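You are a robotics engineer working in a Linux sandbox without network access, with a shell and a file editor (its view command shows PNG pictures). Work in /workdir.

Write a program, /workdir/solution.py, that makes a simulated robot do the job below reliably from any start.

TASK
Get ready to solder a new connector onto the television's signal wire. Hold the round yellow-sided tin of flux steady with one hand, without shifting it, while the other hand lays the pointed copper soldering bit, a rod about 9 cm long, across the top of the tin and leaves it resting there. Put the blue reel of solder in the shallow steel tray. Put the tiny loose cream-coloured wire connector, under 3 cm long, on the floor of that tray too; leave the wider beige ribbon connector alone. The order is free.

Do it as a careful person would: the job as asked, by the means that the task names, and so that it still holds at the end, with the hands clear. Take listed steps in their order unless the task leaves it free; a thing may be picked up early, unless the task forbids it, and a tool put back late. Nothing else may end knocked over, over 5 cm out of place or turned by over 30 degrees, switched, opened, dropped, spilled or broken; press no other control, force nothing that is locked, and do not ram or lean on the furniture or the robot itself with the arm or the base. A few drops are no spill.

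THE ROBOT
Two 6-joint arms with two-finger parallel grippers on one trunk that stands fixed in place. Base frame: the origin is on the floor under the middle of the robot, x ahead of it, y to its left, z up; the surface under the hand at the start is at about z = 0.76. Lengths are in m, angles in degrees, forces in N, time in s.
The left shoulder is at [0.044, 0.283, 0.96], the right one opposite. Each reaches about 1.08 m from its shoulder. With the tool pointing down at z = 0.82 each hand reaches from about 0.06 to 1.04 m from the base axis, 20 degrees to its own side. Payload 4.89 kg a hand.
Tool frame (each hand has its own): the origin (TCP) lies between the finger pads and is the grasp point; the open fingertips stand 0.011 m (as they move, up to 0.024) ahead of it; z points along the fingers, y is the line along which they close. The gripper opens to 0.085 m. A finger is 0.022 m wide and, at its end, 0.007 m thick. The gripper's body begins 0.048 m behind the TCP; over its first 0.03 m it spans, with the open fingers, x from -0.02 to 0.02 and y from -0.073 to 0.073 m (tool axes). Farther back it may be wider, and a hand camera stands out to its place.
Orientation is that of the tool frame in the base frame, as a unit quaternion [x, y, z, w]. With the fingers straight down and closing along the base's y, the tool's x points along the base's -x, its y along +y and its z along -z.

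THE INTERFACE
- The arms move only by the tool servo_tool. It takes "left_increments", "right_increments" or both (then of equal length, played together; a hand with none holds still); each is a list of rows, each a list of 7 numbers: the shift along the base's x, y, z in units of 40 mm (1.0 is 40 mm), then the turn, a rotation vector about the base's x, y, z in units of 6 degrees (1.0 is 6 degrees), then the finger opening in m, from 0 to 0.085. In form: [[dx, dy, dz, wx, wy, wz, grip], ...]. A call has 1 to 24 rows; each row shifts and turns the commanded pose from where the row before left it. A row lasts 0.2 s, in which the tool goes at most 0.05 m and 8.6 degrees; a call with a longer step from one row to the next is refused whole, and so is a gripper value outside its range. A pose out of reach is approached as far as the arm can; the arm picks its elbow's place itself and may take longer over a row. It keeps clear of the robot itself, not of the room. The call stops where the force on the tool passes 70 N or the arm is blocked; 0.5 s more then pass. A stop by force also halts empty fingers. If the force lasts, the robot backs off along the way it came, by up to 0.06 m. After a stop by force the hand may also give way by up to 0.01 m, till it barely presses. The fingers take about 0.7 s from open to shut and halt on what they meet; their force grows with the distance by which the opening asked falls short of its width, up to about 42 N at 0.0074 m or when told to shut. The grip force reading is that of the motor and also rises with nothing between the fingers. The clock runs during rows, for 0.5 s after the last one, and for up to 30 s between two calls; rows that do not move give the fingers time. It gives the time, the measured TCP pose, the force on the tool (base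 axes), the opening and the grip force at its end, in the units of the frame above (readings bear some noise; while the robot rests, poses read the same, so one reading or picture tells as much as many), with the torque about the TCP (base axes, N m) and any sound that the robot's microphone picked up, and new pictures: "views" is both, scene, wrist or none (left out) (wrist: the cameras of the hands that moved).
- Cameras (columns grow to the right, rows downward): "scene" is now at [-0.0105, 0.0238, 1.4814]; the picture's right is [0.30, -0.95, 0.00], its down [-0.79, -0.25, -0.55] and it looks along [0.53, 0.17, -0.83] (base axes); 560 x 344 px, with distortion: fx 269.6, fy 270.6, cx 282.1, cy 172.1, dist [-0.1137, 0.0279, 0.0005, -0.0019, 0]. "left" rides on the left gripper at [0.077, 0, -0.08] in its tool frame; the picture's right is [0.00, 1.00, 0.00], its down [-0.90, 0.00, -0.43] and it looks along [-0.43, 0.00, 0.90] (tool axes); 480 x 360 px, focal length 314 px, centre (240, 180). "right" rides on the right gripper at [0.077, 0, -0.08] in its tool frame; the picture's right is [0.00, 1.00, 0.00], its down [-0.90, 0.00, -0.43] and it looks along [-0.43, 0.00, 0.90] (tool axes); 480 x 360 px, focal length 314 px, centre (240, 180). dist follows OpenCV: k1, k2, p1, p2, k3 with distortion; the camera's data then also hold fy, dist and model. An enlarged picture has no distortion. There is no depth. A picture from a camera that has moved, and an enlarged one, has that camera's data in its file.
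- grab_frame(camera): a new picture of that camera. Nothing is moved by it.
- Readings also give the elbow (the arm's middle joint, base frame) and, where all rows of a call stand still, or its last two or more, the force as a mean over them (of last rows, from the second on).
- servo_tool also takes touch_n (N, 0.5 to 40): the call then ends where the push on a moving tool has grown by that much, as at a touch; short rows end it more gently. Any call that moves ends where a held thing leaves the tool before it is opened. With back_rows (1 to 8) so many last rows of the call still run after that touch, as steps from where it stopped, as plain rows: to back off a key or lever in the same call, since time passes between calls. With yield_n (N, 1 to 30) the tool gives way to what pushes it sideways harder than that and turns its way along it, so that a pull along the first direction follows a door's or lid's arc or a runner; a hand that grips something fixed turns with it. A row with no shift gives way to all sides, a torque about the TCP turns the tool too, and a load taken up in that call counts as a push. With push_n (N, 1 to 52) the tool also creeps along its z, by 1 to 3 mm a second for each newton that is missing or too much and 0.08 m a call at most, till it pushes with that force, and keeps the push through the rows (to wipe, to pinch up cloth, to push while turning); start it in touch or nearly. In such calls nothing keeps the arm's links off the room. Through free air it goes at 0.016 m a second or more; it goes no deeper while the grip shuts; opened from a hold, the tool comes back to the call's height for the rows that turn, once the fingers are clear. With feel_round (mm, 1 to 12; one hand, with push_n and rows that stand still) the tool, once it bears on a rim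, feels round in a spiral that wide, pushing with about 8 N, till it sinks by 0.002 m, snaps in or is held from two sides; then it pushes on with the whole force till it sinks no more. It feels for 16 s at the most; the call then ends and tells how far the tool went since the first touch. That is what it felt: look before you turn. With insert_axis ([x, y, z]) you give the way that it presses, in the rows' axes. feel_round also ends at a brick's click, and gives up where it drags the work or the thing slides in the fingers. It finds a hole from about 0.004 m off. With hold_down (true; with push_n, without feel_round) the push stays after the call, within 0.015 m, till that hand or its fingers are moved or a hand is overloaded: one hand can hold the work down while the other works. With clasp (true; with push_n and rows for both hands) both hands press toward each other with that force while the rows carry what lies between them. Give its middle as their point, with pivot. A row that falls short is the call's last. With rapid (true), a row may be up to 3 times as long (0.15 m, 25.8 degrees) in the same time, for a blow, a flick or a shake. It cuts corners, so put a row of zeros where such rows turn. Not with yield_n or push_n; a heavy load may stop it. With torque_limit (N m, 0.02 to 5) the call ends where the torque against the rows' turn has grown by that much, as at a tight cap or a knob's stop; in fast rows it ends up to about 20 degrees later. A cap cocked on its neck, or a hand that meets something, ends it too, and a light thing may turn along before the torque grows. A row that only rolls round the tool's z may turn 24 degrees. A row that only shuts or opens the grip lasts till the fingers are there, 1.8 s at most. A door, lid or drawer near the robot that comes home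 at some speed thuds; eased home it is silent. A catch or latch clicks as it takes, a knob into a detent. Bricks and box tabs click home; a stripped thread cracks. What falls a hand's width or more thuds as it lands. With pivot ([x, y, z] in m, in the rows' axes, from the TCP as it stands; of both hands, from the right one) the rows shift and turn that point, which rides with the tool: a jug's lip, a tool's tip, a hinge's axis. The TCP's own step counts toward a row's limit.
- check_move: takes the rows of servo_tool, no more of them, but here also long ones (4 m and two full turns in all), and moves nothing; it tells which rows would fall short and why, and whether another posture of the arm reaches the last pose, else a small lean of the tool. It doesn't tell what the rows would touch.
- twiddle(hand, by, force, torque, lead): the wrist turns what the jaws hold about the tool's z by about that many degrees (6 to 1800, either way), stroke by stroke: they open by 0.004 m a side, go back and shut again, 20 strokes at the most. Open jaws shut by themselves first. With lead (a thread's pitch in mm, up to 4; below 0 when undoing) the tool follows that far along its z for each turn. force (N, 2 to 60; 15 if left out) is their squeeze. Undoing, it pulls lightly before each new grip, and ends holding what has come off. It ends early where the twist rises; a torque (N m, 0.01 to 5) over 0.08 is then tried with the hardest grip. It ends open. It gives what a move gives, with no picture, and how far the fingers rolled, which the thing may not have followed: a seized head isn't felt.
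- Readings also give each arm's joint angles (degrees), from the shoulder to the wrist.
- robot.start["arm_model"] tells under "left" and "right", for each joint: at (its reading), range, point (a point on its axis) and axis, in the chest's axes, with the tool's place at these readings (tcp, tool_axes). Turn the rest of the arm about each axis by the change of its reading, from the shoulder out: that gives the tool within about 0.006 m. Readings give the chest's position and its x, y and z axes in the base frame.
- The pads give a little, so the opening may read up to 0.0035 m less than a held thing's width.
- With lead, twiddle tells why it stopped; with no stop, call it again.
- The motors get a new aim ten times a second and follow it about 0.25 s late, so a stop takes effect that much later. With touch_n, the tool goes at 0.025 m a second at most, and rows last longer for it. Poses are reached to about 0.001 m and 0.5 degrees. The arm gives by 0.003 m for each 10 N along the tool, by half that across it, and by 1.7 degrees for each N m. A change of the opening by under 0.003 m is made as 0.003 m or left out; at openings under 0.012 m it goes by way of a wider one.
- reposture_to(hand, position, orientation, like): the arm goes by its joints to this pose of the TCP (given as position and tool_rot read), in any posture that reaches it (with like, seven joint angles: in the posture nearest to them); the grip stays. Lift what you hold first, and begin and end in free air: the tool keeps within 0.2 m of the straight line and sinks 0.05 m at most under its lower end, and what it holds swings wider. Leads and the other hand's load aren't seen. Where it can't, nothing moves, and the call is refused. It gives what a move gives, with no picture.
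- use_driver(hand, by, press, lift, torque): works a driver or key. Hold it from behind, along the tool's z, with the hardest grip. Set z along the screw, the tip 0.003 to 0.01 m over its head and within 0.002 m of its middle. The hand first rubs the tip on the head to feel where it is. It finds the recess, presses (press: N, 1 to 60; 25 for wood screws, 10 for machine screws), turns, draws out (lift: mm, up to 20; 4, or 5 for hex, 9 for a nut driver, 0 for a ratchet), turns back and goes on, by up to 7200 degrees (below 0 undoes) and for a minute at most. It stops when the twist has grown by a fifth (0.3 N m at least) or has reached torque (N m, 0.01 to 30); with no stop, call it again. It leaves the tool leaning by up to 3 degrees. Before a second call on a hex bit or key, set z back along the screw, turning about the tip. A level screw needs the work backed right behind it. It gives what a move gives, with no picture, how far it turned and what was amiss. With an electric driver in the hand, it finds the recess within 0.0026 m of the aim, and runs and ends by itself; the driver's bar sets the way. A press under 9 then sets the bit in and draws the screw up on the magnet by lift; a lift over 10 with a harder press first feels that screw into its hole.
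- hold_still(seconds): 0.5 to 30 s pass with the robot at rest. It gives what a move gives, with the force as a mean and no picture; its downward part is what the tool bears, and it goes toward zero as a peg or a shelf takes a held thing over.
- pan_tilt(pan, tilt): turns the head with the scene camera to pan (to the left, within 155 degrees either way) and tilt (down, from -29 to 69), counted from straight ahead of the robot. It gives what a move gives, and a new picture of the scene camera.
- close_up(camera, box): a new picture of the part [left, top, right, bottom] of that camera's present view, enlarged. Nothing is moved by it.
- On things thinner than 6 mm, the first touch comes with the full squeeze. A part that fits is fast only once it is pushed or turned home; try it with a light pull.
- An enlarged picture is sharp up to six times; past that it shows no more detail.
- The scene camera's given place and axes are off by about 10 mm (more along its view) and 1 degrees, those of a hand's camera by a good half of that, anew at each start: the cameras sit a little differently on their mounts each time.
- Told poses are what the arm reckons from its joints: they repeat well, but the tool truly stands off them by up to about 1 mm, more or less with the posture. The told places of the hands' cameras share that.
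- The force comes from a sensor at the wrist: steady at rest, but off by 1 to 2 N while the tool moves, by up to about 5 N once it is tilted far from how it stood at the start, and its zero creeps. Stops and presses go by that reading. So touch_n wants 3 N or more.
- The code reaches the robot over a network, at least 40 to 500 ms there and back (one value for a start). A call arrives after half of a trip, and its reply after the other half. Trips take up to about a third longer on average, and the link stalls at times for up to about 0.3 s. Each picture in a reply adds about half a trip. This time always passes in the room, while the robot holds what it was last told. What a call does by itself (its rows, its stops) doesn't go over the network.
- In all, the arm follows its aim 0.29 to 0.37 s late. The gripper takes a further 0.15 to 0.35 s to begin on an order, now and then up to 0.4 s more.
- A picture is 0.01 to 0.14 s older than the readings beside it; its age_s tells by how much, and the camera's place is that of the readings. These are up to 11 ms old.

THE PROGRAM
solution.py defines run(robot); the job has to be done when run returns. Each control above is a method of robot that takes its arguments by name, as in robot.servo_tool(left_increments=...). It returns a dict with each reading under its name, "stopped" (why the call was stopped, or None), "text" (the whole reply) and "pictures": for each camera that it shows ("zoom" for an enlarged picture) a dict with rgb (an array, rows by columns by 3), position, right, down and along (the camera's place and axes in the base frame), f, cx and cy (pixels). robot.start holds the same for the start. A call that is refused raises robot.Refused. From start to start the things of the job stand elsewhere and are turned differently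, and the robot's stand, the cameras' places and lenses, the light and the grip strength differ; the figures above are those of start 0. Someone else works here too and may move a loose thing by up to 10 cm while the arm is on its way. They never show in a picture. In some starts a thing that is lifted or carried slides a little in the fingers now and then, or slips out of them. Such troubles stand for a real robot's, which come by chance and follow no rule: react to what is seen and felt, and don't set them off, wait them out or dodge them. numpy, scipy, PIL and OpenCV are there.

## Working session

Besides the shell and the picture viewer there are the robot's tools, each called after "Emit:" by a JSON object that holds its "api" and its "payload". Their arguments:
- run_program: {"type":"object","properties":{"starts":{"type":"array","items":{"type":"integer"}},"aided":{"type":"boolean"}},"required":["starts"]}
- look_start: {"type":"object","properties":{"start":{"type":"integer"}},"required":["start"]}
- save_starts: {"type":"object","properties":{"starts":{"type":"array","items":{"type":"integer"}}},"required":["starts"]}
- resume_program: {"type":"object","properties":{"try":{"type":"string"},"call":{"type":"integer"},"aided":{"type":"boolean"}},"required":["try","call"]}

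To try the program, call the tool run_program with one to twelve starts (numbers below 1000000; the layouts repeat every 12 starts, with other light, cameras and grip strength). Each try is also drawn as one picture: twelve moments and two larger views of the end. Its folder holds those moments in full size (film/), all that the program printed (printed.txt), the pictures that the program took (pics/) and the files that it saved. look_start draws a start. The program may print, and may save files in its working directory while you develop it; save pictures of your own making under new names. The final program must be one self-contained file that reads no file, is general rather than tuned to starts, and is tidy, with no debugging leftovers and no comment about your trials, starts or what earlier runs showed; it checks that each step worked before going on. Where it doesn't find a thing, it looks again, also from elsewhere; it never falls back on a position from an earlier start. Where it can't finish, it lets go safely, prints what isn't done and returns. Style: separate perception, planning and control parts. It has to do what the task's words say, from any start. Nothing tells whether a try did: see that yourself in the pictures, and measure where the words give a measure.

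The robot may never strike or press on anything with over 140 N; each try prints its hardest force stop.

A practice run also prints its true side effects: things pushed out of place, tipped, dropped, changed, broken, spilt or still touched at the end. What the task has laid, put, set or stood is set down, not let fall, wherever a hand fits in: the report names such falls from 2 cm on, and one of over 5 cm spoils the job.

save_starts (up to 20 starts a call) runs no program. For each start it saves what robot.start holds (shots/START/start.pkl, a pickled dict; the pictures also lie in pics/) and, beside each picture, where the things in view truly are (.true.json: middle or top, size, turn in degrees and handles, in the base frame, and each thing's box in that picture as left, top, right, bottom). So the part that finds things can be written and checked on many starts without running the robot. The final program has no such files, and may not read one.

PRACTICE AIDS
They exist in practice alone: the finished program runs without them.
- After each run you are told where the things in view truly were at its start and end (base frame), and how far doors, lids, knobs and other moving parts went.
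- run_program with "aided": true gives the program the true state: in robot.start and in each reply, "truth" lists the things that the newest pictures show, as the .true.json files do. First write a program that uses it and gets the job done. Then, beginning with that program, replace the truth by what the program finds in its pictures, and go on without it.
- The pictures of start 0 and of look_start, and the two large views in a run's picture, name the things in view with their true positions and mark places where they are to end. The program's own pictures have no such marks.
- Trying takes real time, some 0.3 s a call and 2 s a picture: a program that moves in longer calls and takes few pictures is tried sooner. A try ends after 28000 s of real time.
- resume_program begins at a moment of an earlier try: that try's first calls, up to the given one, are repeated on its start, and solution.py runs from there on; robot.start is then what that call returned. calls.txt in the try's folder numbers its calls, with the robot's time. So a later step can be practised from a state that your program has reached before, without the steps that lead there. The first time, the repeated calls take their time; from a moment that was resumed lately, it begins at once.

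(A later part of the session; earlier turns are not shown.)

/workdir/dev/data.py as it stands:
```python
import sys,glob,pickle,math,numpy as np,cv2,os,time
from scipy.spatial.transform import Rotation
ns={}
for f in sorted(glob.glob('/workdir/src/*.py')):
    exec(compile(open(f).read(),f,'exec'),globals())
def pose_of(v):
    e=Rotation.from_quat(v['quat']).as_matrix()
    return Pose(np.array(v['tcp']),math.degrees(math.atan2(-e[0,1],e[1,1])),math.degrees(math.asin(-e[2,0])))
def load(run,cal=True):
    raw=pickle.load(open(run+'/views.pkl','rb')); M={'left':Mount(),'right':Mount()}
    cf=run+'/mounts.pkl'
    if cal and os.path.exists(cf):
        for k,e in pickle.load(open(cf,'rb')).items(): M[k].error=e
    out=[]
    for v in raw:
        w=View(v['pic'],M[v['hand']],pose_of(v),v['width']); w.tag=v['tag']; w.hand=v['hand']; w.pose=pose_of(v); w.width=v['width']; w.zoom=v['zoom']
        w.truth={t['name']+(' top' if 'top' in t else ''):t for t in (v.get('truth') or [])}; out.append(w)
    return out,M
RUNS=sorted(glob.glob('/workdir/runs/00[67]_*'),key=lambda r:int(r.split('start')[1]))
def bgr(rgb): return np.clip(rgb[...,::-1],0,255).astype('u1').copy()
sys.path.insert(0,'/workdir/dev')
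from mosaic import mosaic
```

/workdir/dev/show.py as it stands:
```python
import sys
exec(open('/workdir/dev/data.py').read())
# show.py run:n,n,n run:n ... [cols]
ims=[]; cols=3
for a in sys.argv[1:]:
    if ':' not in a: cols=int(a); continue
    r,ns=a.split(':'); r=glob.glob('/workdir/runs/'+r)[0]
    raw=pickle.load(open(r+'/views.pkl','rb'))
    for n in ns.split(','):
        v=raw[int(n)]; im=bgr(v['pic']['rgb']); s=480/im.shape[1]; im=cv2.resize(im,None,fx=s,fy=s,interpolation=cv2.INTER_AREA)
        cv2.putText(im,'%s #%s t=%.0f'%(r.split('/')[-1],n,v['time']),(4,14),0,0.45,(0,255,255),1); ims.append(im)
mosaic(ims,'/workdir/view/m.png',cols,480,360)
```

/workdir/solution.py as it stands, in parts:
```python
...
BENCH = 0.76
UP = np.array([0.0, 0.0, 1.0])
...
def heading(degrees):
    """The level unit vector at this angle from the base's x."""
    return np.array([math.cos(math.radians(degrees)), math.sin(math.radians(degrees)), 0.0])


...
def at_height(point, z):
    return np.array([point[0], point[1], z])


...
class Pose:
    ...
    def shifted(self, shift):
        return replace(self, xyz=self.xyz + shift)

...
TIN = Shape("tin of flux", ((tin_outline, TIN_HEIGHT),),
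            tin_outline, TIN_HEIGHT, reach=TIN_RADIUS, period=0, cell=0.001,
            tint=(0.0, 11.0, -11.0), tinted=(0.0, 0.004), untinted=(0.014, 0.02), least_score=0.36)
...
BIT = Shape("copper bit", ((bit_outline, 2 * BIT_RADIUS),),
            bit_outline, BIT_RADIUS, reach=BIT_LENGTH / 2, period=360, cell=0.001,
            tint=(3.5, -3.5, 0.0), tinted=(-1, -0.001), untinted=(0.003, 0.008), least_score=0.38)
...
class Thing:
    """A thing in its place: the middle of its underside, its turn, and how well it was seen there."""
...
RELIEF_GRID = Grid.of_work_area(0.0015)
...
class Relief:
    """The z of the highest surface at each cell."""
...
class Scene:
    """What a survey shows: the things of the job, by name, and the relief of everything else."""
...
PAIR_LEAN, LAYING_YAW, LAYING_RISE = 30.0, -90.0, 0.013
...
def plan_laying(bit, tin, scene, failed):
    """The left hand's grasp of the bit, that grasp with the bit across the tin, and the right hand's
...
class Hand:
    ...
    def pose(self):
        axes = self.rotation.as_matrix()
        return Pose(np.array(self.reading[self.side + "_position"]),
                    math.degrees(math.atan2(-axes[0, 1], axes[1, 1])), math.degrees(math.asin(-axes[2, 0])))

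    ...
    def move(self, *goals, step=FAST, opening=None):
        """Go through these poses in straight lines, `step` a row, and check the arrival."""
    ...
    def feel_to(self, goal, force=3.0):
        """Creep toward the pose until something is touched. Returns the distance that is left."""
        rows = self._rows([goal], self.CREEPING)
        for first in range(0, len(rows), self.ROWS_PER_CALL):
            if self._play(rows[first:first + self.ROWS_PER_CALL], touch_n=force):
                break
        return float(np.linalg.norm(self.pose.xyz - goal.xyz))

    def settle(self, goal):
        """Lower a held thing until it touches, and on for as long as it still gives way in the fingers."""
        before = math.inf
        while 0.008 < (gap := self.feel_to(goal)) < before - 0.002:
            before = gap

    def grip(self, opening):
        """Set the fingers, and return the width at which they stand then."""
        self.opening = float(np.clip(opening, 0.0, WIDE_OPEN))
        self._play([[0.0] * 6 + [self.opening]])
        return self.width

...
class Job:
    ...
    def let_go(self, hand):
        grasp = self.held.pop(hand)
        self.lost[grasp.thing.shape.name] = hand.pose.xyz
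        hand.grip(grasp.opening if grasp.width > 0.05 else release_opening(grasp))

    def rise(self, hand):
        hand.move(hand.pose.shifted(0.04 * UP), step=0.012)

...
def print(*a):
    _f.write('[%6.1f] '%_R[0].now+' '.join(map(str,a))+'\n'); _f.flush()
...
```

```bash
cd /workdir && cat dev/trace_bit.py; tail -22 runs/025_start49/calls.txt | tr '\n' ';'; echo; tail -14 runs/025_start49/log.txt | cut -c1-120; ls runs/025_start42/film; python3 dev/show.py 025_start42:28,29,30,31 025_start49:46,47,48,49 4
```

```text
Job.stow_reel=lambda s: None
Job.stow_connector=lambda s: None
_ON=[False]; _p0=Hand._play; _JB=[None]
_th0=Job.take_hold
def _th(job,hand,grasp):
    _JB[0]=job
    if grasp.thing.shape is TIN: _ON[0]=True
    _th0(job,hand,grasp)
Job.take_hold=_th
def _play(hand,rows,**o):
    r=_p0(hand,rows,**o)
    if _ON[0]:
        import inspect
        T={}
        for cam in ('right','left'):
            for t in hand.robot.grab_frame(camera=cam).get('truth') or []: T[t['name']]=t
            if 'flux tin' in T and 'copper soldering bit' in T: break
        f=lambda t:'%s y%s t%s %s'%(t.get('centre'),t.get('yaw'),t.get('tilt'),t.get('foot_top_z')) if t else '-'
        print('T',hand.side[0],inspect.stack(0)[1].function,r,'F',hand.reading[hand.side+'_wrist_force'],'z %.4f'%hand.pose.xyz[2],'tin',f(T.get('flux tin')),'bit',f(T.get('copper soldering bit')))
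        if hand.pose.xyz[2]>0.95: _ON[0]=False
    return r
Hand._play=_play
119 245.6 s servo_tool;120 249.1 s servo_tool;121 249.4 s close_up;122 250.9 s servo_tool;123 251.2 s close_up;124 252.7 s servo_tool;125 255.8 s servo_tool;126 257.4 s servo_tool;127 262.7 s servo_tool;128 264.5 s servo_tool;129 266.0 s servo_tool;130 267.8 s servo_tool;131 269.3 s servo_tool;132 270.8 s servo_tool;133 272.6 s servo_tool;134 277.1 s servo_tool;135 278.6 s servo_tool;136 280.3 s servo_tool;137 280.6 s close_up;138 281.2 s close_up;139 284.9 s servo_tool;140 287.4 s servo_tool;
[ 231.9]   lay costs 0.05 0.05 0.05 wait 0.05 yaws [-90, -90, 90]
[ 235.4]   recheck copper bit 44 [-0.3  1.2  0. ] 0.0 0.73
[ 237.4]   recheck copper bit 45 [-0.3  1.5  0. ] -0.9 0.71
[ 243.9]   grip left 0.0 -> 0.0099 40.9
[ 249.1]   recheck tin of flux 46 [-0.1 -1.4  0. ] 0.0 0.65
[ 250.9]   recheck tin of flux 47 [-0.1 -1.5  0. ] 0.0 0.65
[ 257.4]   grip right 0.05 -> 0.055 23.4
[ 266.0]   grip left 0.0174 -> 0.0176 0.0
[ 266.0]   set down, above plan 0.0002
[ 270.8]   grip right 0.07 -> 0.0704 0.0
[ 280.3]   recheck copper bit 48 [7.1 0.3 0. ] 0.0 0.6
[ 280.3]   recheck tin of flux 49 [ 2.5 -2.1  0. ] 0.0 0.47
[ 287.4] Done.
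[ 287.4] END real 741 s, calls 140, pictures 50
00_0s.png
01_12s.png
02_26s.png
03_40s.png
04_80s.png
05_91s.png
06_106s.png
07_119s.png
08_134s.png
09_151s.png
10_172s.png
11_186s.png
```

View /workdir/view/m.png

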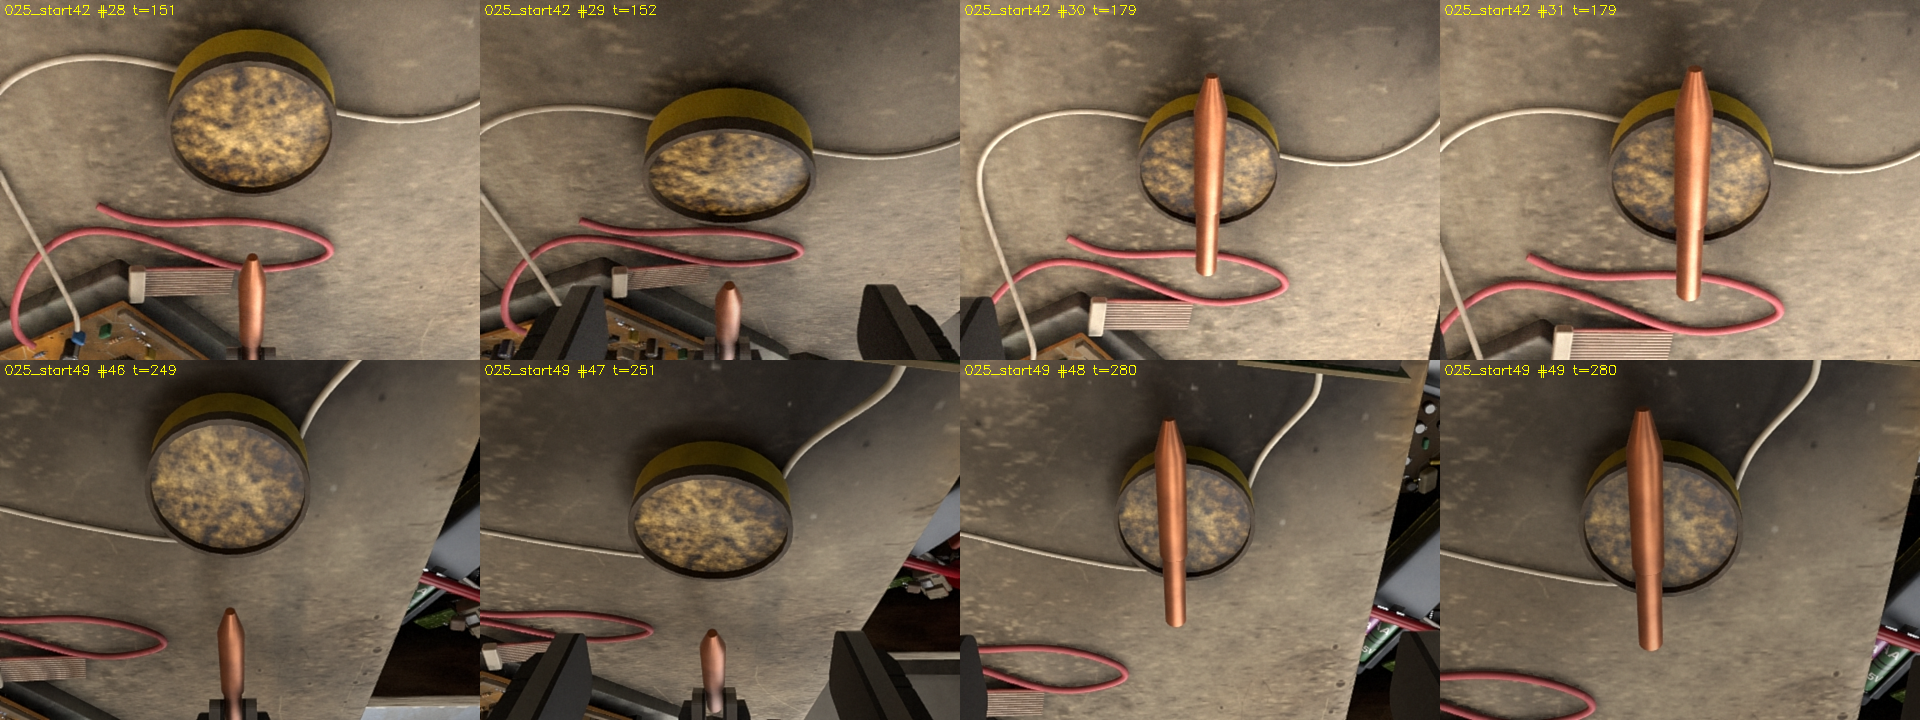

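```bash
cd /workdir && grep 'suspect copper' runs/025_start49/log.txt; cat > dev/replay_lay.py <<'EOF'


# ---- development only: from just before the right hand's descent to the tin ----
def run(robot):
    job=Job(robot); L,R=job.left,job.right
    tin=Thing(TIN,np.array([*TIN_XY,BENCH])); bit=Thing(BIT,np.array([*BIT_XY,BENCH]),-90.0)
    sc=Scene.__new__(Scene); sc.background=Relief(np.full((RELIEF_GRID.rows,RELIEF_GRID.columns),BENCH)); sc.things={}
    grasp,put,hold=plan_laying(bit,tin,sc,[]); away=-heading(put.pose.yaw)
    L.opening=0.0; R.opening=hold.opening; job.held[L]=grasp; job.held[R]=hold
    def T(tag,h):
        t={}
        for cam in ('right','left'):
            for x in robot.grab_frame(camera=cam).get('truth') or []: t[x['name']]=x
        f=lambda x:'%s t%s %s'%(x.get('centre'),x.get('tilt'),x.get('foot_top_z')) if x else '-'
        print(tag,'F',h.reading[h.side+'_wrist_force'],h.pose.xyz.round(4),'tin',f(t.get('flux tin')),'bit',f(t.get('copper soldering bit')))
    T('start',R)
    R.feel_to(replace(hold.pose,xyz=at_height(R.pose.xyz,hold.pose.xyz[2]))); T('down',R)
    R.grip(hold.squeeze); T('grip',R)
    L.feel_to(put.pose.shifted(LAYING_RISE*UP),force=5.0); T('over',L)
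    L.settle(put.pose.shifted(-0.0005*UP)); T('set',L)
    job.let_go(L); T('open',L)
    L.move(L.pose.shifted(0.012*away+0.025*UP),step=0.008); L.move(L.pose.shifted(0.03*away+0.1*UP)); T('away',R)
    job.let_go(R); T('release',R)
    job.rise(R); T('rise',R)
EOF
cat src/*.py dev/replay_lay.py > solution.py; echo "TIN_XY=(0.4872,0.1104); BIT_XY=(0.460,0.218)" >> solution.py
```

```text
[  46.0]   suspect copper bit [0.4601 0.2189 0.76  ] -90 0.68 16 ok
[ 132.8]   suspect copper bit [0.4601 0.2187 0.76  ] -90 0.68 16 ok
```

Emit:
{"api": "resume_program", "payload": {"try": "025_start49", "call": 124, "aided": true}}

```text
start 49: the program ran to its end; ended at 280 s after 27 calls; force stops 0; side effects: none; picture: runs/026_start49/film.png
truly, at the start (base frame, m): flux tin middle [0.487, 0.11, 0.769], turned -144.0 degrees; copper soldering bit middle [0.46, 0.218, 0.765], turned -90.0 degrees; solder reel middle [0.704, 0.063, 0.773], turned -100.0 degrees; parts tray top [0.86, -0.12, 0.763], turned -95.0 degrees; anode lead middle [0.683, 0.37, 0.897]; neck board harness middle [0.566, 0.392, 0.874]; yoke harness middle [0.652, 0.417, 0.867]; opened television middle [0.644, 0.458, 0.926], turned -57.0 degrees; TV main board middle [0.647, 0.344, 0.807], turned -57.0 degrees; tester switch middle [0.687, -0.085, 0.795], turned to -10.0 degrees (shut -10.0, open 10.0); AV line tester middle [0.7, -0.12, 0.777], turned -86.0 degrees; heat sink middle [0.566, -0.226, 0.775], turned -40.0 degrees; iron rest middle [0.73, -0.235, 0.782], turned -2.0 degrees; disc capacitor middle [0.562, -0.134, 0.762], turned -70.0 degrees; screw middle [0.589, -0.076, 0.762], turned 130.0 degrees; disc capacitor middle [0.545, -0.123, 0.762], turned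 -150.0 degrees
truly, at the end (base frame, m): flux tin middle [0.487, 0.11, 0.769], turned -144.0 degrees; copper soldering bit middle [0.488, 0.11, 0.782], turned -90.0 degrees; cream wire connector middle [0.846, -0.15, 0.767], turned 70.0 degrees; AV jack board middle [0.443, 0.038, 0.772], turned -7.0 degrees; white signal wire middle [0.562, 0.139, 0.765]; disc capacitor middle [0.527, -0.037, 0.762], turned -140.0 degrees; screw middle [0.503, -0.041, 0.762], turned 165.0 degrees; pink high-voltage wire middle [0.597, 0.21, 0.766]; ribbon connector middle [0.591, 0.229, 0.769], turned -13.0 degrees; screw middle [0.587, -0.031, 0.762], turned -120.0 degrees; white phono plug middle [0.433, -0.063, 0.766], turned -14.0 degrees; bench drawer middle [0.394, 0.155, 0.662], slid to 0.216 (shut 0.0, open 0.33); relay middle [0.393, 0.021, 0.663], turned -115.0 degrees; scrap circuit board middle [0.38, 0.13, 0.652], turned -88.0 degrees; grey phono plug middle [0.435, -0.09, 0.766], turned -37.0 degrees; scrap circuit board middle [0.4, 0.025, 0.649], turned -93.0 degrees
truly, parts that move: tester switch turns from -10 (shut) to 10 (open) degrees: -10 at the start, -10 to -10 on the way, -10 at the end; bench drawer slides from 0 (shut) to 330 (open) mm: 216 at the start, 216 to 216 on the way, 216 at the end; black test button slides from 0 (shut) to 1 (open) mm: -0 at the start, -0 to -0 on the way, -0 at the end; sprung battery contact slides from 0 (shut) to 4 (open) mm: -0 at the start, -0 to -0 on the way, -0 at the end; pliers handle turns from 0 (shut) to 32 (open) degrees: -0 at the start, -0 to -0 on the way, -0 at the end
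start F [1.0, 0.3, 0.8] [0.4866 0.1057 0.8288] tin [0.487, 0.11, 0.769] t3 [0.759, 0.779] bit [0.487, 0.196, 0.795] t1 [0.789, 0.8]
down F [0.9, 0.2, 0.4] [0.4867 0.1057 0.7869] tin [0.487, 0.11, 0.769] t3 [0.759, 0.779] bit [0.487, 0.196, 0.795] t1 [0.789, 0.8]
grip F [0.8, 0.1, -0.1] [0.4866 0.1055 0.7871] tin [0.486, 0.11, 0.769] t3 [0.759, 0.779] bit [0.487, 0.196, 0.795] t1 [0.789, 0.8]
over F [0.1, 0.2, -1.5] [0.4868 0.1402 0.8174] tin [0.486, 0.11, 0.769] t3 [0.759, 0.779] bit [0.487, 0.11, 0.794] t1 [0.789, 0.8]
set F [-0.4, -0.3, 0.5] [0.4871 0.1399 0.8048] tin [0.486, 0.11, 0.769] t3 [0.759, 0.779] bit [0.487, 0.11, 0.782] t0 [0.777, 0.787]
open F [-0.4, -0.3, 0.0] [0.4872 0.1399 0.8048] tin [0.486, 0.11, 0.769] t3 [0.759, 0.779] bit [0.487, 0.11, 0.782] t3 [0.776, 0.788]
away F [0.7, 0.0, -0.2] [0.4866 0.1055 0.787 ] tin [0.486, 0.11, 0.769] t3 [0.759, 0.779] bit [0.487, 0.11, 0.782] t3 [0.776, 0.788]
release F [0.8, 0.2, -0.2] [0.4866 0.1055 0.787 ] tin [0.487, 0.11, 0.769] t3 [0.759, 0.779] bit [0.488, 0.11, 0.782] t3 [0.776, 0.787]
rise F [0.8, 0.4, -0.5] [0.4865 0.1052 0.8274] tin [0.487, 0.11, 0.769] t3 [0.759, 0.779] bit [0.488, 0.11, 0.782] t3 [0.776, 0.787]
```

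```bash
cd /workdir && cat > solution.py <<'EOF'
def run(robot):
    t={}
    for cam in ('right','left'):
        for x in robot.grab_frame(camera=cam).get('truth') or []: t[x['name']]=x
    f=lambda x:'%s t%s %s'%(x.get('centre'),x.get('tilt'),x.get('foot_top_z')) if x else '-'
    s=robot.start
    print(s['right_position'],s['right_wrist_force'],s['right_grip_width'],s['left_position'],s['left_wrist_force'],'tin',f(t.get('flux tin')),'bit',f(t.get('copper soldering bit')))
EOF
```

```text
(no output)
```

Emit:
{"api": "resume_program", "payload": {"try": "025_start49", "call": 131, "aided": true}}

```text
start 49: the program ran to its end; ended at 270 s after 2 calls; force stops 0; side effects: flux tin is still touched; picture: runs/027_start49/film.png
truly, at the start (base frame, m): flux tin middle [0.487, 0.11, 0.769], turned -144.0 degrees; copper soldering bit middle [0.46, 0.218, 0.765], turned -90.0 degrees; solder reel middle [0.704, 0.063, 0.773], turned -100.0 degrees; parts tray top [0.86, -0.12, 0.763], turned -95.0 degrees; anode lead middle [0.683, 0.37, 0.897]; neck board harness middle [0.566, 0.392, 0.874]; yoke harness middle [0.652, 0.417, 0.867]; opened television middle [0.644, 0.458, 0.926], turned -57.0 degrees; TV main board middle [0.647, 0.344, 0.807], turned -57.0 degrees; tester switch middle [0.687, -0.085, 0.795], turned to -10.0 degrees (shut -10.0, open 10.0); AV line tester middle [0.7, -0.12, 0.777], turned -86.0 degrees; heat sink middle [0.566, -0.226, 0.775], turned -40.0 degrees; iron rest middle [0.73, -0.235, 0.782], turned -2.0 degrees; disc capacitor middle [0.562, -0.134, 0.762], turned -70.0 degrees; screw middle [0.589, -0.076, 0.762], turned 130.0 degrees; disc capacitor middle [0.545, -0.123, 0.762], turned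 -150.0 degrees
truly, at the end (base frame, m): flux tin middle [0.487, 0.11, 0.769], turned -144.0 degrees; copper soldering bit middle [0.487, 0.11, 0.782], turned -89.0 degrees; solder reel middle [0.858, -0.124, 0.777], turned -93.0 degrees; parts tray top [0.86, -0.12, 0.763], turned -95.0 degrees; cream wire connector middle [0.846, -0.15, 0.767], turned 70.0 degrees; AV jack board middle [0.443, 0.038, 0.772], turned -7.0 degrees; resistor middle [0.506, 0.03, 0.761], turned 20.0 degrees; white signal wire middle [0.562, 0.139, 0.765]; pink high-voltage wire middle [0.597, 0.21, 0.766]; bench drawer middle [0.394, 0.155, 0.662], slid to 0.216 (shut 0.0, open 0.33); ribbon connector middle [0.591, 0.229, 0.769], turned -13.0 degrees; scrap circuit board middle [0.38, 0.13, 0.652], turned -88.0 degrees; relay middle [0.393, 0.021, 0.663], turned -115.0 degrees; white phono plug middle [0.433, -0.063, 0.766], turned -14.0 degrees; scrap circuit board middle [0.4, 0.025, 0.649], turned -93.0 degrees; pin connector middle [0.405, -0.01, 0.658], turned -104.0 degrees
truly, parts that move: tester switch turns from -10 (shut) to 10 (open) degrees: -10 at the start, -10 to -10 on the way, -10 at the end; bench drawer slides from 0 (shut) to 330 (open) mm: 216 at the start, 216 to 216 on the way, 216 at the end
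[0.4875, 0.1056, 0.7875] [0.4, 0.3, 0.1] 0.055 [0.4867, 0.1818, 0.9293] [-0.1, -0.2, -1.0] tin [0.487, 0.11, 0.769] t3 [0.759, 0.779] bit [0.487, 0.11, 0.782] t3 [0.776, 0.788]
```

Emit:
{"api": "resume_program", "payload": {"try": "025_start49", "call": 133, "aided": true}}

```text
start 49: the program ran to its end; ended at 273 s after 2 calls; force stops 0; side effects: none; picture: runs/028_start49/film.png
truly, at the start (base frame, m): flux tin middle [0.487, 0.11, 0.769], turned -144.0 degrees; copper soldering bit middle [0.46, 0.218, 0.765], turned -90.0 degrees; solder reel middle [0.704, 0.063, 0.773], turned -100.0 degrees; parts tray top [0.86, -0.12, 0.763], turned -95.0 degrees; anode lead middle [0.683, 0.37, 0.897]; neck board harness middle [0.566, 0.392, 0.874]; yoke harness middle [0.652, 0.417, 0.867]; opened television middle [0.644, 0.458, 0.926], turned -57.0 degrees; TV main board middle [0.647, 0.344, 0.807], turned -57.0 degrees; tester switch middle [0.687, -0.085, 0.795], turned to -10.0 degrees (shut -10.0, open 10.0); AV line tester middle [0.7, -0.12, 0.777], turned -86.0 degrees; heat sink middle [0.566, -0.226, 0.775], turned -40.0 degrees; iron rest middle [0.73, -0.235, 0.782], turned -2.0 degrees; disc capacitor middle [0.562, -0.134, 0.762], turned -70.0 degrees; screw middle [0.589, -0.076, 0.762], turned 130.0 degrees; disc capacitor middle [0.545, -0.123, 0.762], turned -150.0 degrees
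truly, at the end (base frame, m): flux tin middle [0.49, 0.11, 0.769], turned -144.0 degrees; copper soldering bit middle [0.494, 0.109, 0.781], turned -90.0 degrees; cream wire connector middle [0.846, -0.15, 0.767], turned 70.0 degrees; AV jack board middle [0.443, 0.038, 0.772], turned -7.0 degrees; white signal wire middle [0.562, 0.139, 0.765]; disc capacitor middle [0.527, -0.037, 0.762], turned -140.0 degrees; screw middle [0.503, -0.041, 0.762], turned 165.0 degrees; pink high-voltage wire middle [0.597, 0.21, 0.766]; ribbon connector middle [0.591, 0.229, 0.769], turned -13.0 degrees; screw middle [0.587, -0.031, 0.762], turned -120.0 degrees; white phono plug middle [0.433, -0.063, 0.766], turned -14.0 degrees; bench drawer middle [0.394, 0.155, 0.662], slid to 0.216 (shut 0.0, open 0.33); relay middle [0.393, 0.021, 0.663], turned -115.0 degrees; scrap circuit board middle [0.38, 0.13, 0.652], turned -88.0 degrees; grey phono plug middle [0.435, -0.09, 0.766], turned -37.0 degrees; scrap circuit board middle [0.4, 0.025, 0.649], turned -93.0 degrees
truly, parts that move: tester switch turns from -10 (shut) to 10 (open) degrees: -10 at the start, -10 to -10 on the way, -10 at the end; bench drawer slides from 0 (shut) to 330 (open) mm: 216 at the start, 216 to 216 on the way, 216 at the end
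[0.4879, 0.1056, 0.8272] [1.5, 0.2, 0.4] 0.0704 [0.4867, 0.1816, 0.9294] [-0.1, 0.0, -0.9] tin [0.49, 0.11, 0.769] t2 [0.759, 0.779] bit [0.494, 0.109, 0.781] t2 [0.776, 0.787]
```

```bash
cd /workdir && ls src dev && cat src/g_job.py
```

```text
dev:
avg.py
brief.sh
build.sh
cal.py
closetest.py
cover.py
data.py
e1.py
e2.py
e3.py
e4.py
ed.py
findtest.py
findtest2.py
leantest.py
lib0.py
lint.py
mosaic.py
only_bit.py
ov.py
plantest.py
proto.py
rel.py
relshow.py
replay_lay.py
show.py
solution_016.py
solution_025.py
spy.py
src_017
src_020
src_025
stress.py
stress_bit.py
stress_reel.py
summ.py
tailtest.py
toptest.py
trace_bit.py

src:
a_geometry.py
b_views.py
c_relief.py
d_finding.py
e_planning.py
f_control.py
g_job.py


# ======================================================================================
# The job
# ======================================================================================

def poses(*rows):
    return [Pose(np.array(row[:3]), *row[3:]) for row in rows]


LEFT_CLEAR, LEFT_REST, RIGHT_REST = poses((0.38, 0.28, 1.04), (0.33, 0.40, 1.06, -45), (0.56, -0.22, 1.02))
LEFT_SURVEY = poses((0.40, 0.33, 1.04, 0, -5), (0.45, 0.28, 1.03, 40, -5), (0.42, 0.20, 1.00, 0, 0),
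                    (0.43, 0.24, 1.00, -45, 0), (0.47, 0.15, 1.01, -85, -5), (0.43, 0.15, 0.92, -90, 15))
RIGHT_SURVEY = poses((0.48, -0.06, 1.02, 35, -10), (0.45, 0.06, 1.02, 0, -5), (0.55, 0.09, 1.02, 10, -10),
                     (0.62, 0.00, 1.02, 75, -5), (0.71, 0.09, 1.02, 50, 5), (0.72, 0.04, 1.02, 15, 5),
                     (0.81, -0.07, 1.02, -25, 5), (0.78, -0.22, 1.02, 25, 5), (0.68, -0.17, 1.02, 0, 10),
                     (0.65, -0.04, 1.02, -40, -15))
SURVEY_SHIFTS = np.array([[0, 0, 0], [-0.02, 0.01, 0.01], [-0.02, -0.03, -0.02], [0.0, -0.05, 0.02]])
ATTEMPTS = 6


class Job:
    def __init__(self, robot):
        self.robot = robot
        reading = dict(robot.start)
        self.left, self.right = Hand(robot, "left", reading), Hand(robot, "right", reading)
        self.calibrated = False
        self.surveys = 0
        self.scene = None           # the last survey, until a setback outdates it
        self.failed = []            # the grasps that were begun and did not succeed
        self.held = {}              # by hand: the grasp with which it holds something
        self.trails = {}            # by hand: the poses through which it has carried that
        self.lost = {}              # by name: where a thing last left the fingers
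        self.first_places = {}      # by name: where a thing lay before it was handled

    # ---- looking -----------------------------------------------------------------------

    def survey(self):
        """Look the bench over with both hands' cameras, each time from somewhat other places."""
        shift = SURVEY_SHIFTS[self.surveys % len(SURVEY_SHIFTS)]
        self.surveys += 1
        self.clear_hands()
        views = self.left.look_from(station.shifted(shift) for station in LEFT_SURVEY)
        self.left.move(LEFT_CLEAR, LEFT_REST)
        views += self.right.look_from(station.shifted(shift) for station in RIGHT_SURVEY)
        if not self.calibrated:
            self.calibrated = calibrate(views) >= 60
        if not self.calibrated:
            raise Setback("the cameras could not be calibrated")
        things = {}
        for shape, support in ((TRAY, None), (TIN, None), (REEL, TRAY), (CONNECTOR, TRAY), (BIT, TIN)):
            thing = next(filter(None, self.search(shape, views, support and things.get(support.name))), None)
            if thing:
                things[shape.name] = thing
        return Scene(views, things)

    def search(self, shape, views, support):
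        """What becomes of each suspect: first by the survey's views, then by a closer look."""
        for fits in suspects(shape, views, support, self.lost.get(shape.name)):
            yield from (recognised(fit, views) for fit in fits)
            yield from (self.inspect(fit, views[len(LEFT_SURVEY):]) for fit in fits[:4])

    def inspect(self, suspect, views):
        """Look at a doubtful thing in enlarged pictures, from where some of these views were taken."""
        close = self.right.look_from(vantages(suspect, views), suspect.middle, suspect.shape.margin + 0.025)
        return recognised(refine(suspect, close), close)

    def recheck(self, hand, thing, slack=0.007):
        """Take a close look at a thing. Returns it as seen now, unless it has gone from its place."""
        shape = thing.shape
        view = hand.look(thing.middle, shape.margin + 0.012)
        seen = refine(thing, [view], slack + 0.008)
        if not beyond_doubt(seen, [view]) or view.apart(seen.middle, thing.middle) > slack:
            raise Setback(f"the {shape.name} is not where it should be")
        return seen

    # ---- handling ----------------------------------------------------------------------

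    def travel(self, hand, goal, opening):
        """Go up, across and down with an empty hand."""
        if hand.pose.xyz[2] < TRAVEL_Z - 0.005:
            hand.move(hand.pose.raised_to(TRAVEL_Z))
        hand.move(goal.raised_to(TRAVEL_Z), goal, opening=opening)

    def clear_hands(self):
        self.travel(self.right, RIGHT_REST, WIDE_OPEN)
        self.left.move(self.left.pose.raised_to(LEFT_CLEAR.xyz[2]), LEFT_CLEAR, opening=WIDE_OPEN)

    def take_hold(self, hand, grasp):
        """Come down on a thing, making sure that it is still there, and close on it."""
        name = grasp.thing.shape.name
        self.failed.append(grasp)
        self.travel(hand, grasp.pose.shifted(HOVER * UP), grasp.opening)
        self.recheck(hand, grasp.thing)
        hand.move(grasp.pose.shifted(0.045 * UP))
        seen = self.recheck(hand, grasp.thing)
        across = heading(grasp.pose.yaw + 90)
        pose = grasp.pose.shifted(across * ((seen.foot - grasp.thing.foot) @ across))
        hand.move(pose.shifted(0.042 * UP))
        if hand.feel_to(pose) > 0.003:
            raise Setback(f"the fingers met something on their way down to the {name}")
        self.held[hand], self.trails[hand] = grasp, [hand.pose]
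        hand.grip(grasp.squeeze)
        if not (self.holds(hand) and -0.0075 < hand.width - grasp.width < 0.004):
            raise Setback(f"the fingers missed the {name}")
        self.failed.pop()

    def holds(self, hand):
        """Whether something keeps the fingers from shutting as far as they were told."""
        return hand.width > self.held[hand].squeeze + 0.0015

    def check_holds(self):
        for hand, grasp in self.held.items():
            if not self.holds(hand):
                raise Setback(f"the {grasp.thing.shape.name} is no longer in the fingers")

    def carry(self, hand, *path):
        self.trails[hand] += path
        hand.move(*path, step=Hand.CARRYING)
        self.check_holds()

    def set_down(self, hand, pose, overshoot=0.004):
        hand.settle(pose.shifted(-overshoot * UP))
        self.let_go(hand)

    def let_go(self, hand):
        grasp = self.held.pop(hand)
        self.lost[grasp.thing.shape.name] = hand.pose.xyz
        hand.grip(grasp.opening if grasp.width > 0.05 else release_opening(grasp))

    def rise(self, hand):
        hand.move(hand.pose.shifted(0.04 * UP), step=0.012)

    def put_back(self, hand):
        """Return what the hand holds to where it was taken from, by the way that it came."""
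        trail = self.trails[hand]
        reached = np.argmin([np.linalg.norm(pose.xyz - hand.pose.xyz) for pose in trail])
        try:
            if self.holds(hand) and reached:
                hand.move(*trail[reached:0:-1], step=Hand.CARRYING)
                hand.settle(trail[0].shifted(-0.004 * UP))
        finally:
            self.let_go(hand)

    def withdraw(self):
        """Put back whatever is still held, and lift both hands clear."""
        for hand in (self.left, self.right):
            for step in (self.put_back, self.rise) if hand in self.held else (self.rise,):
                try:
                    step(hand)
                except (Setback, self.robot.Refused) as trouble:
                    print(f"While withdrawing: {trouble}.")

    def park(self):
        try:
            self.clear_hands()
        except (Setback, self.robot.Refused) as trouble:
            print(f"While parking: {trouble}.")

    # ---- the chores ----------------------------------------------------------------------

    def stow(self, shape, grasps_of):
        """Bring a thing onto the tray's floor, and see that it is there."""
        thing, tray = self.scene[shape], self.scene[TRAY]
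        relief = self.scene.around(thing)
        if not lies_in(thing, tray):
            grasp, put = plan_transfer(grasps_of(thing), tray_spots(tray, thing.shape, relief), relief, self.failed)
            path = plan_carry(self.scene.without(thing), grasp, put)
            self.take_hold(self.right, grasp)
            self.carry(self.right, *path)
            self.recheck(self.right, tray)
            self.set_down(self.right, put.pose)
            self.rise(self.right)
            thing = put.thing
        self.travel(self.right, plan_viewpoint(thing, relief, self.right.pose.yaw), WIDE_OPEN)
        for seen in (thing, tray):
            self.scene.note(self.recheck(self.right, seen, slack=0.012))
        if not lies_in(self.scene[shape], self.scene[TRAY]):
            raise Setback(f"the {shape.name} is not in the tray")

    def stow_reel(self):
        self.stow(REEL, reel_grasps)

    def stow_connector(self):
        self.stow(CONNECTOR, connector_grasps)

    def make_bit_handy(self):
        """If the bit leans, or lies where the leaning hand has no room, move it to near where it was first seen."""
        bit = self.scene[BIT]
        relief, first_place = self.scene.without(bit), self.first_places.setdefault(BIT.name, bit.foot)
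        if not lies_handy(bit, relief, self.failed):
            grasp, put = plan_transfer(steep_bit_grasps(bit), handy_spots(first_place, relief), relief, self.failed)
            path = plan_carry(relief, grasp, put)
            self.take_hold(self.left, grasp)
            self.carry(self.left, *path)
            self.set_down(self.left, put.pose)
            self.rise(self.left)
            self.scene.note(put.thing)

    def lay_bit(self):
        """Pick the bit up with the left hand, hold the tin with the right, and lay the bit across it."""
        bit, tin = self.scene[BIT], self.scene[TIN]
        if not rests_across(bit, tin):
            self.travel(self.right, RIGHT_REST, WIDE_OPEN)
            self.make_bit_handy()
            grasp, put, hold = plan_laying(self.scene[BIT], tin, self.scene, self.failed)
            waiting, away = waiting_pose(put), -heading(put.pose.yaw)
            self.take_hold(self.left, grasp)
            self.carry(self.left, self.left.pose.raised_to(waiting.xyz[2]), waiting)
            self.take_hold(self.right, hold)
            if self.left.feel_to(put.pose.shifted(LAYING_RISE * UP), force=5.0) > 0.003:
                raise Setback("the bit met something on its way over the tin")
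            self.check_holds()
            self.set_down(self.left, put.pose, overshoot=0.0005)
            self.left.move(self.left.pose.shifted(0.012 * away + 0.025 * UP), step=0.008)
            self.left.move(self.left.pose.shifted(0.03 * away + 0.10 * UP))
            self.let_go(self.right)
            self.rise(self.right)
            self.left.move(LEFT_CLEAR, LEFT_REST)
            bit = put.thing
        self.travel(self.right, plan_viewpoint(tin, self.scene.without(bit, tin), self.right.pose.yaw), WIDE_OPEN)
        if not rests_across(self.recheck(self.right, bit, slack=0.012), self.recheck(self.right, tin)):
            raise Setback("the bit does not rest across the tin")

    def attempt(self, chore):
        """Do a chore, looking the bench over anew after each setback. Returns whether it is done."""
        for _ in range(ATTEMPTS):
            try:
                self.scene = self.scene or self.survey()
                chore()
                return True
            except (Setback, self.robot.Refused) as trouble:
                print(f"Setback: {trouble}.")
                self.scene = None
                self.withdraw()
        return False


def lies_in(thing, tray):
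    return thing.foot[2] < BENCH + TRAY_FLOOR + 0.003 and wall_gap(tray, thing.foot) > 0


def rests_across(bit, tin):
    along, across = bit.to_own(tin.foot)
    return bit.foot[2] > tin.foot[2] + TIN_HEIGHT / 2 and abs(along) < 0.013 and abs(across) < 0.013


def run(robot):
    job = Job(robot)
    chores = {"the reel of solder is not in the tray": job.stow_reel,
              "the connector is not in the tray": job.stow_connector,
              "the bit does not lie across the tin": job.lay_bit}
    undone = [lack for lack, chore in chores.items() if not job.attempt(chore)]
    job.park()
    print("Not done: " + "; ".join(undone) + "." if undone else "Done.")
```

```bash
cd /workdir && cat src/f_control.py && cat dev/build.sh
```

```text
# ======================================================================================
# Control: one hand and its camera
# ======================================================================================

class Hand:
    FAST, CARRYING, CREEPING = 0.04, 0.018, 0.004
    TURN_PER_ROW, ROWS_PER_CALL = 8.0, 24

    def __init__(self, robot, side, reading):
        """`reading` holds the robot's newest readings; both hands share it."""
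        self.robot, self.side, self.reading = robot, side, reading
        self.opening = WIDE_OPEN
        self.mount = Mount()

    @property
    def rotation(self):
        return Rotation.from_quat(self.reading[self.side + "_tool_rot"])

    @property
    def pose(self):
        axes = self.rotation.as_matrix()
        return Pose(np.array(self.reading[self.side + "_position"]),
                    math.degrees(math.atan2(-axes[0, 1], axes[1, 1])), math.degrees(math.asin(-axes[2, 0])))

    @property
    def width(self):
        return self.reading[self.side + "_grip_width"]

    def _play(self, rows, **options):
        """Run the rows. Returns whether a touch that was asked for has ended them."""
        self.reading.update(self.robot.servo_tool(**{self.side + "_increments": rows}, **options))
        stopped = self.reading["stopped"]
        if not stopped:
            return False
        if "left the tool" in stopped:
            raise Setback("the held thing slipped out of the fingers")
        if "touch_n" in options and "as much as was asked" in stopped:
            return True
        raise Setback(f"the {self.side} hand was stopped: {stopped}")

    def _rows(self, goals, step):
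        start, rotation, rows = self.pose, self.rotation, []
        for goal in goals:
            turn = math.hypot(goal.yaw - start.yaw, goal.lean - start.lean)
            count = math.ceil(max(np.linalg.norm(goal.xyz - start.xyz) / step, turn / self.TURN_PER_ROW, 1))
            for share in np.arange(1, count + 1) / count:
                turned = start.toward(goal, share).rotation
                rows.append([*((goal.xyz - start.xyz) / count / 0.04),
                             *((turned * rotation.inv()).as_rotvec(degrees=True) / 6), self.opening])
                rotation = turned
            start = goal
        return [[float(value) for value in row] for row in rows]

    def move(self, *goals, step=FAST, opening=None):
        """Go through these poses in straight lines, `step` a row, and check the arrival."""
        if opening is not None:
            self.opening = opening
        rows = self._rows(goals, step)
        for first in range(0, len(rows), self.ROWS_PER_CALL):
            self._play(rows[first:first + self.ROWS_PER_CALL])
        if np.linalg.norm(self.pose.xyz - goals[-1].xyz) > 0.006:
            raise Setback(f"the {self.side} hand fell short of its aim")

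    def feel_to(self, goal, force=3.0):
        """Creep toward the pose until something is touched. Returns the distance that is left."""
        rows = self._rows([goal], self.CREEPING)
        for first in range(0, len(rows), self.ROWS_PER_CALL):
            if self._play(rows[first:first + self.ROWS_PER_CALL], touch_n=force):
                break
        return float(np.linalg.norm(self.pose.xyz - goal.xyz))

    def settle(self, goal):
        """Lower a held thing until it touches, and on for as long as it still gives way in the fingers."""
        before = math.inf
        while 0.008 < (gap := self.feel_to(goal)) < before - 0.002:
            before = gap

    def grip(self, opening):
        """Set the fingers, and return the width at which they stand then."""
        self.opening = float(np.clip(opening, 0.0, WIDE_OPEN))
        self._play([[0.0] * 6 + [self.opening]])
        return self.width

    def look(self, at=None, radius=0.0):
        """A picture of this hand's camera: all of its view, or the part around a point, enlarged."""
        if at is None:
            picture = self.robot.grab_frame(camera=self.side)["pictures"][self.side]
        else:
            picture = self.robot.close_up(camera=self.side, box=self._box(at, radius))["pictures"]["zoom"]
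        return View(picture, self.mount, self.pose, self.width)

    def look_from(self, stations, at=None, radius=0.0):
        views = []
        for station in stations:
            self.move(station)
            views.append(self.look(at, radius))
        return views

    def _box(self, point, radius):
        lens = self.robot.start["pictures"][self.side]
        size = np.array(lens["rgb"].shape[1::-1])
        tilt = math.radians(CAMERA_TILT)
        x, y, z = self.pose.to_tool(point) - CAMERA_PLACE
        depth = max(z * math.cos(tilt) - x * math.sin(tilt), 0.03)
        middle = size / 2 + lens["f"] / depth * np.array([y, -x * math.cos(tilt) - z * math.sin(tilt)])
        half = size * np.clip(lens["f"] * radius / depth / size[1], 1 / 12, 1 / 2)
        middle = np.clip(middle, half, size - half)
        return [int(round(edge)) for edge in (*(middle - half), *(middle + half))]
#!/bin/bash
# build.sh [dev [extra.py ...]]
cd /workdir
if [ "$1" = dev ]; then shift; cat src/*.py dev/spy.py "$@" > solution.py; else cat src/*.py > solution.py; fi
python3 -m py_compile solution.py && wc -l solution.py
```

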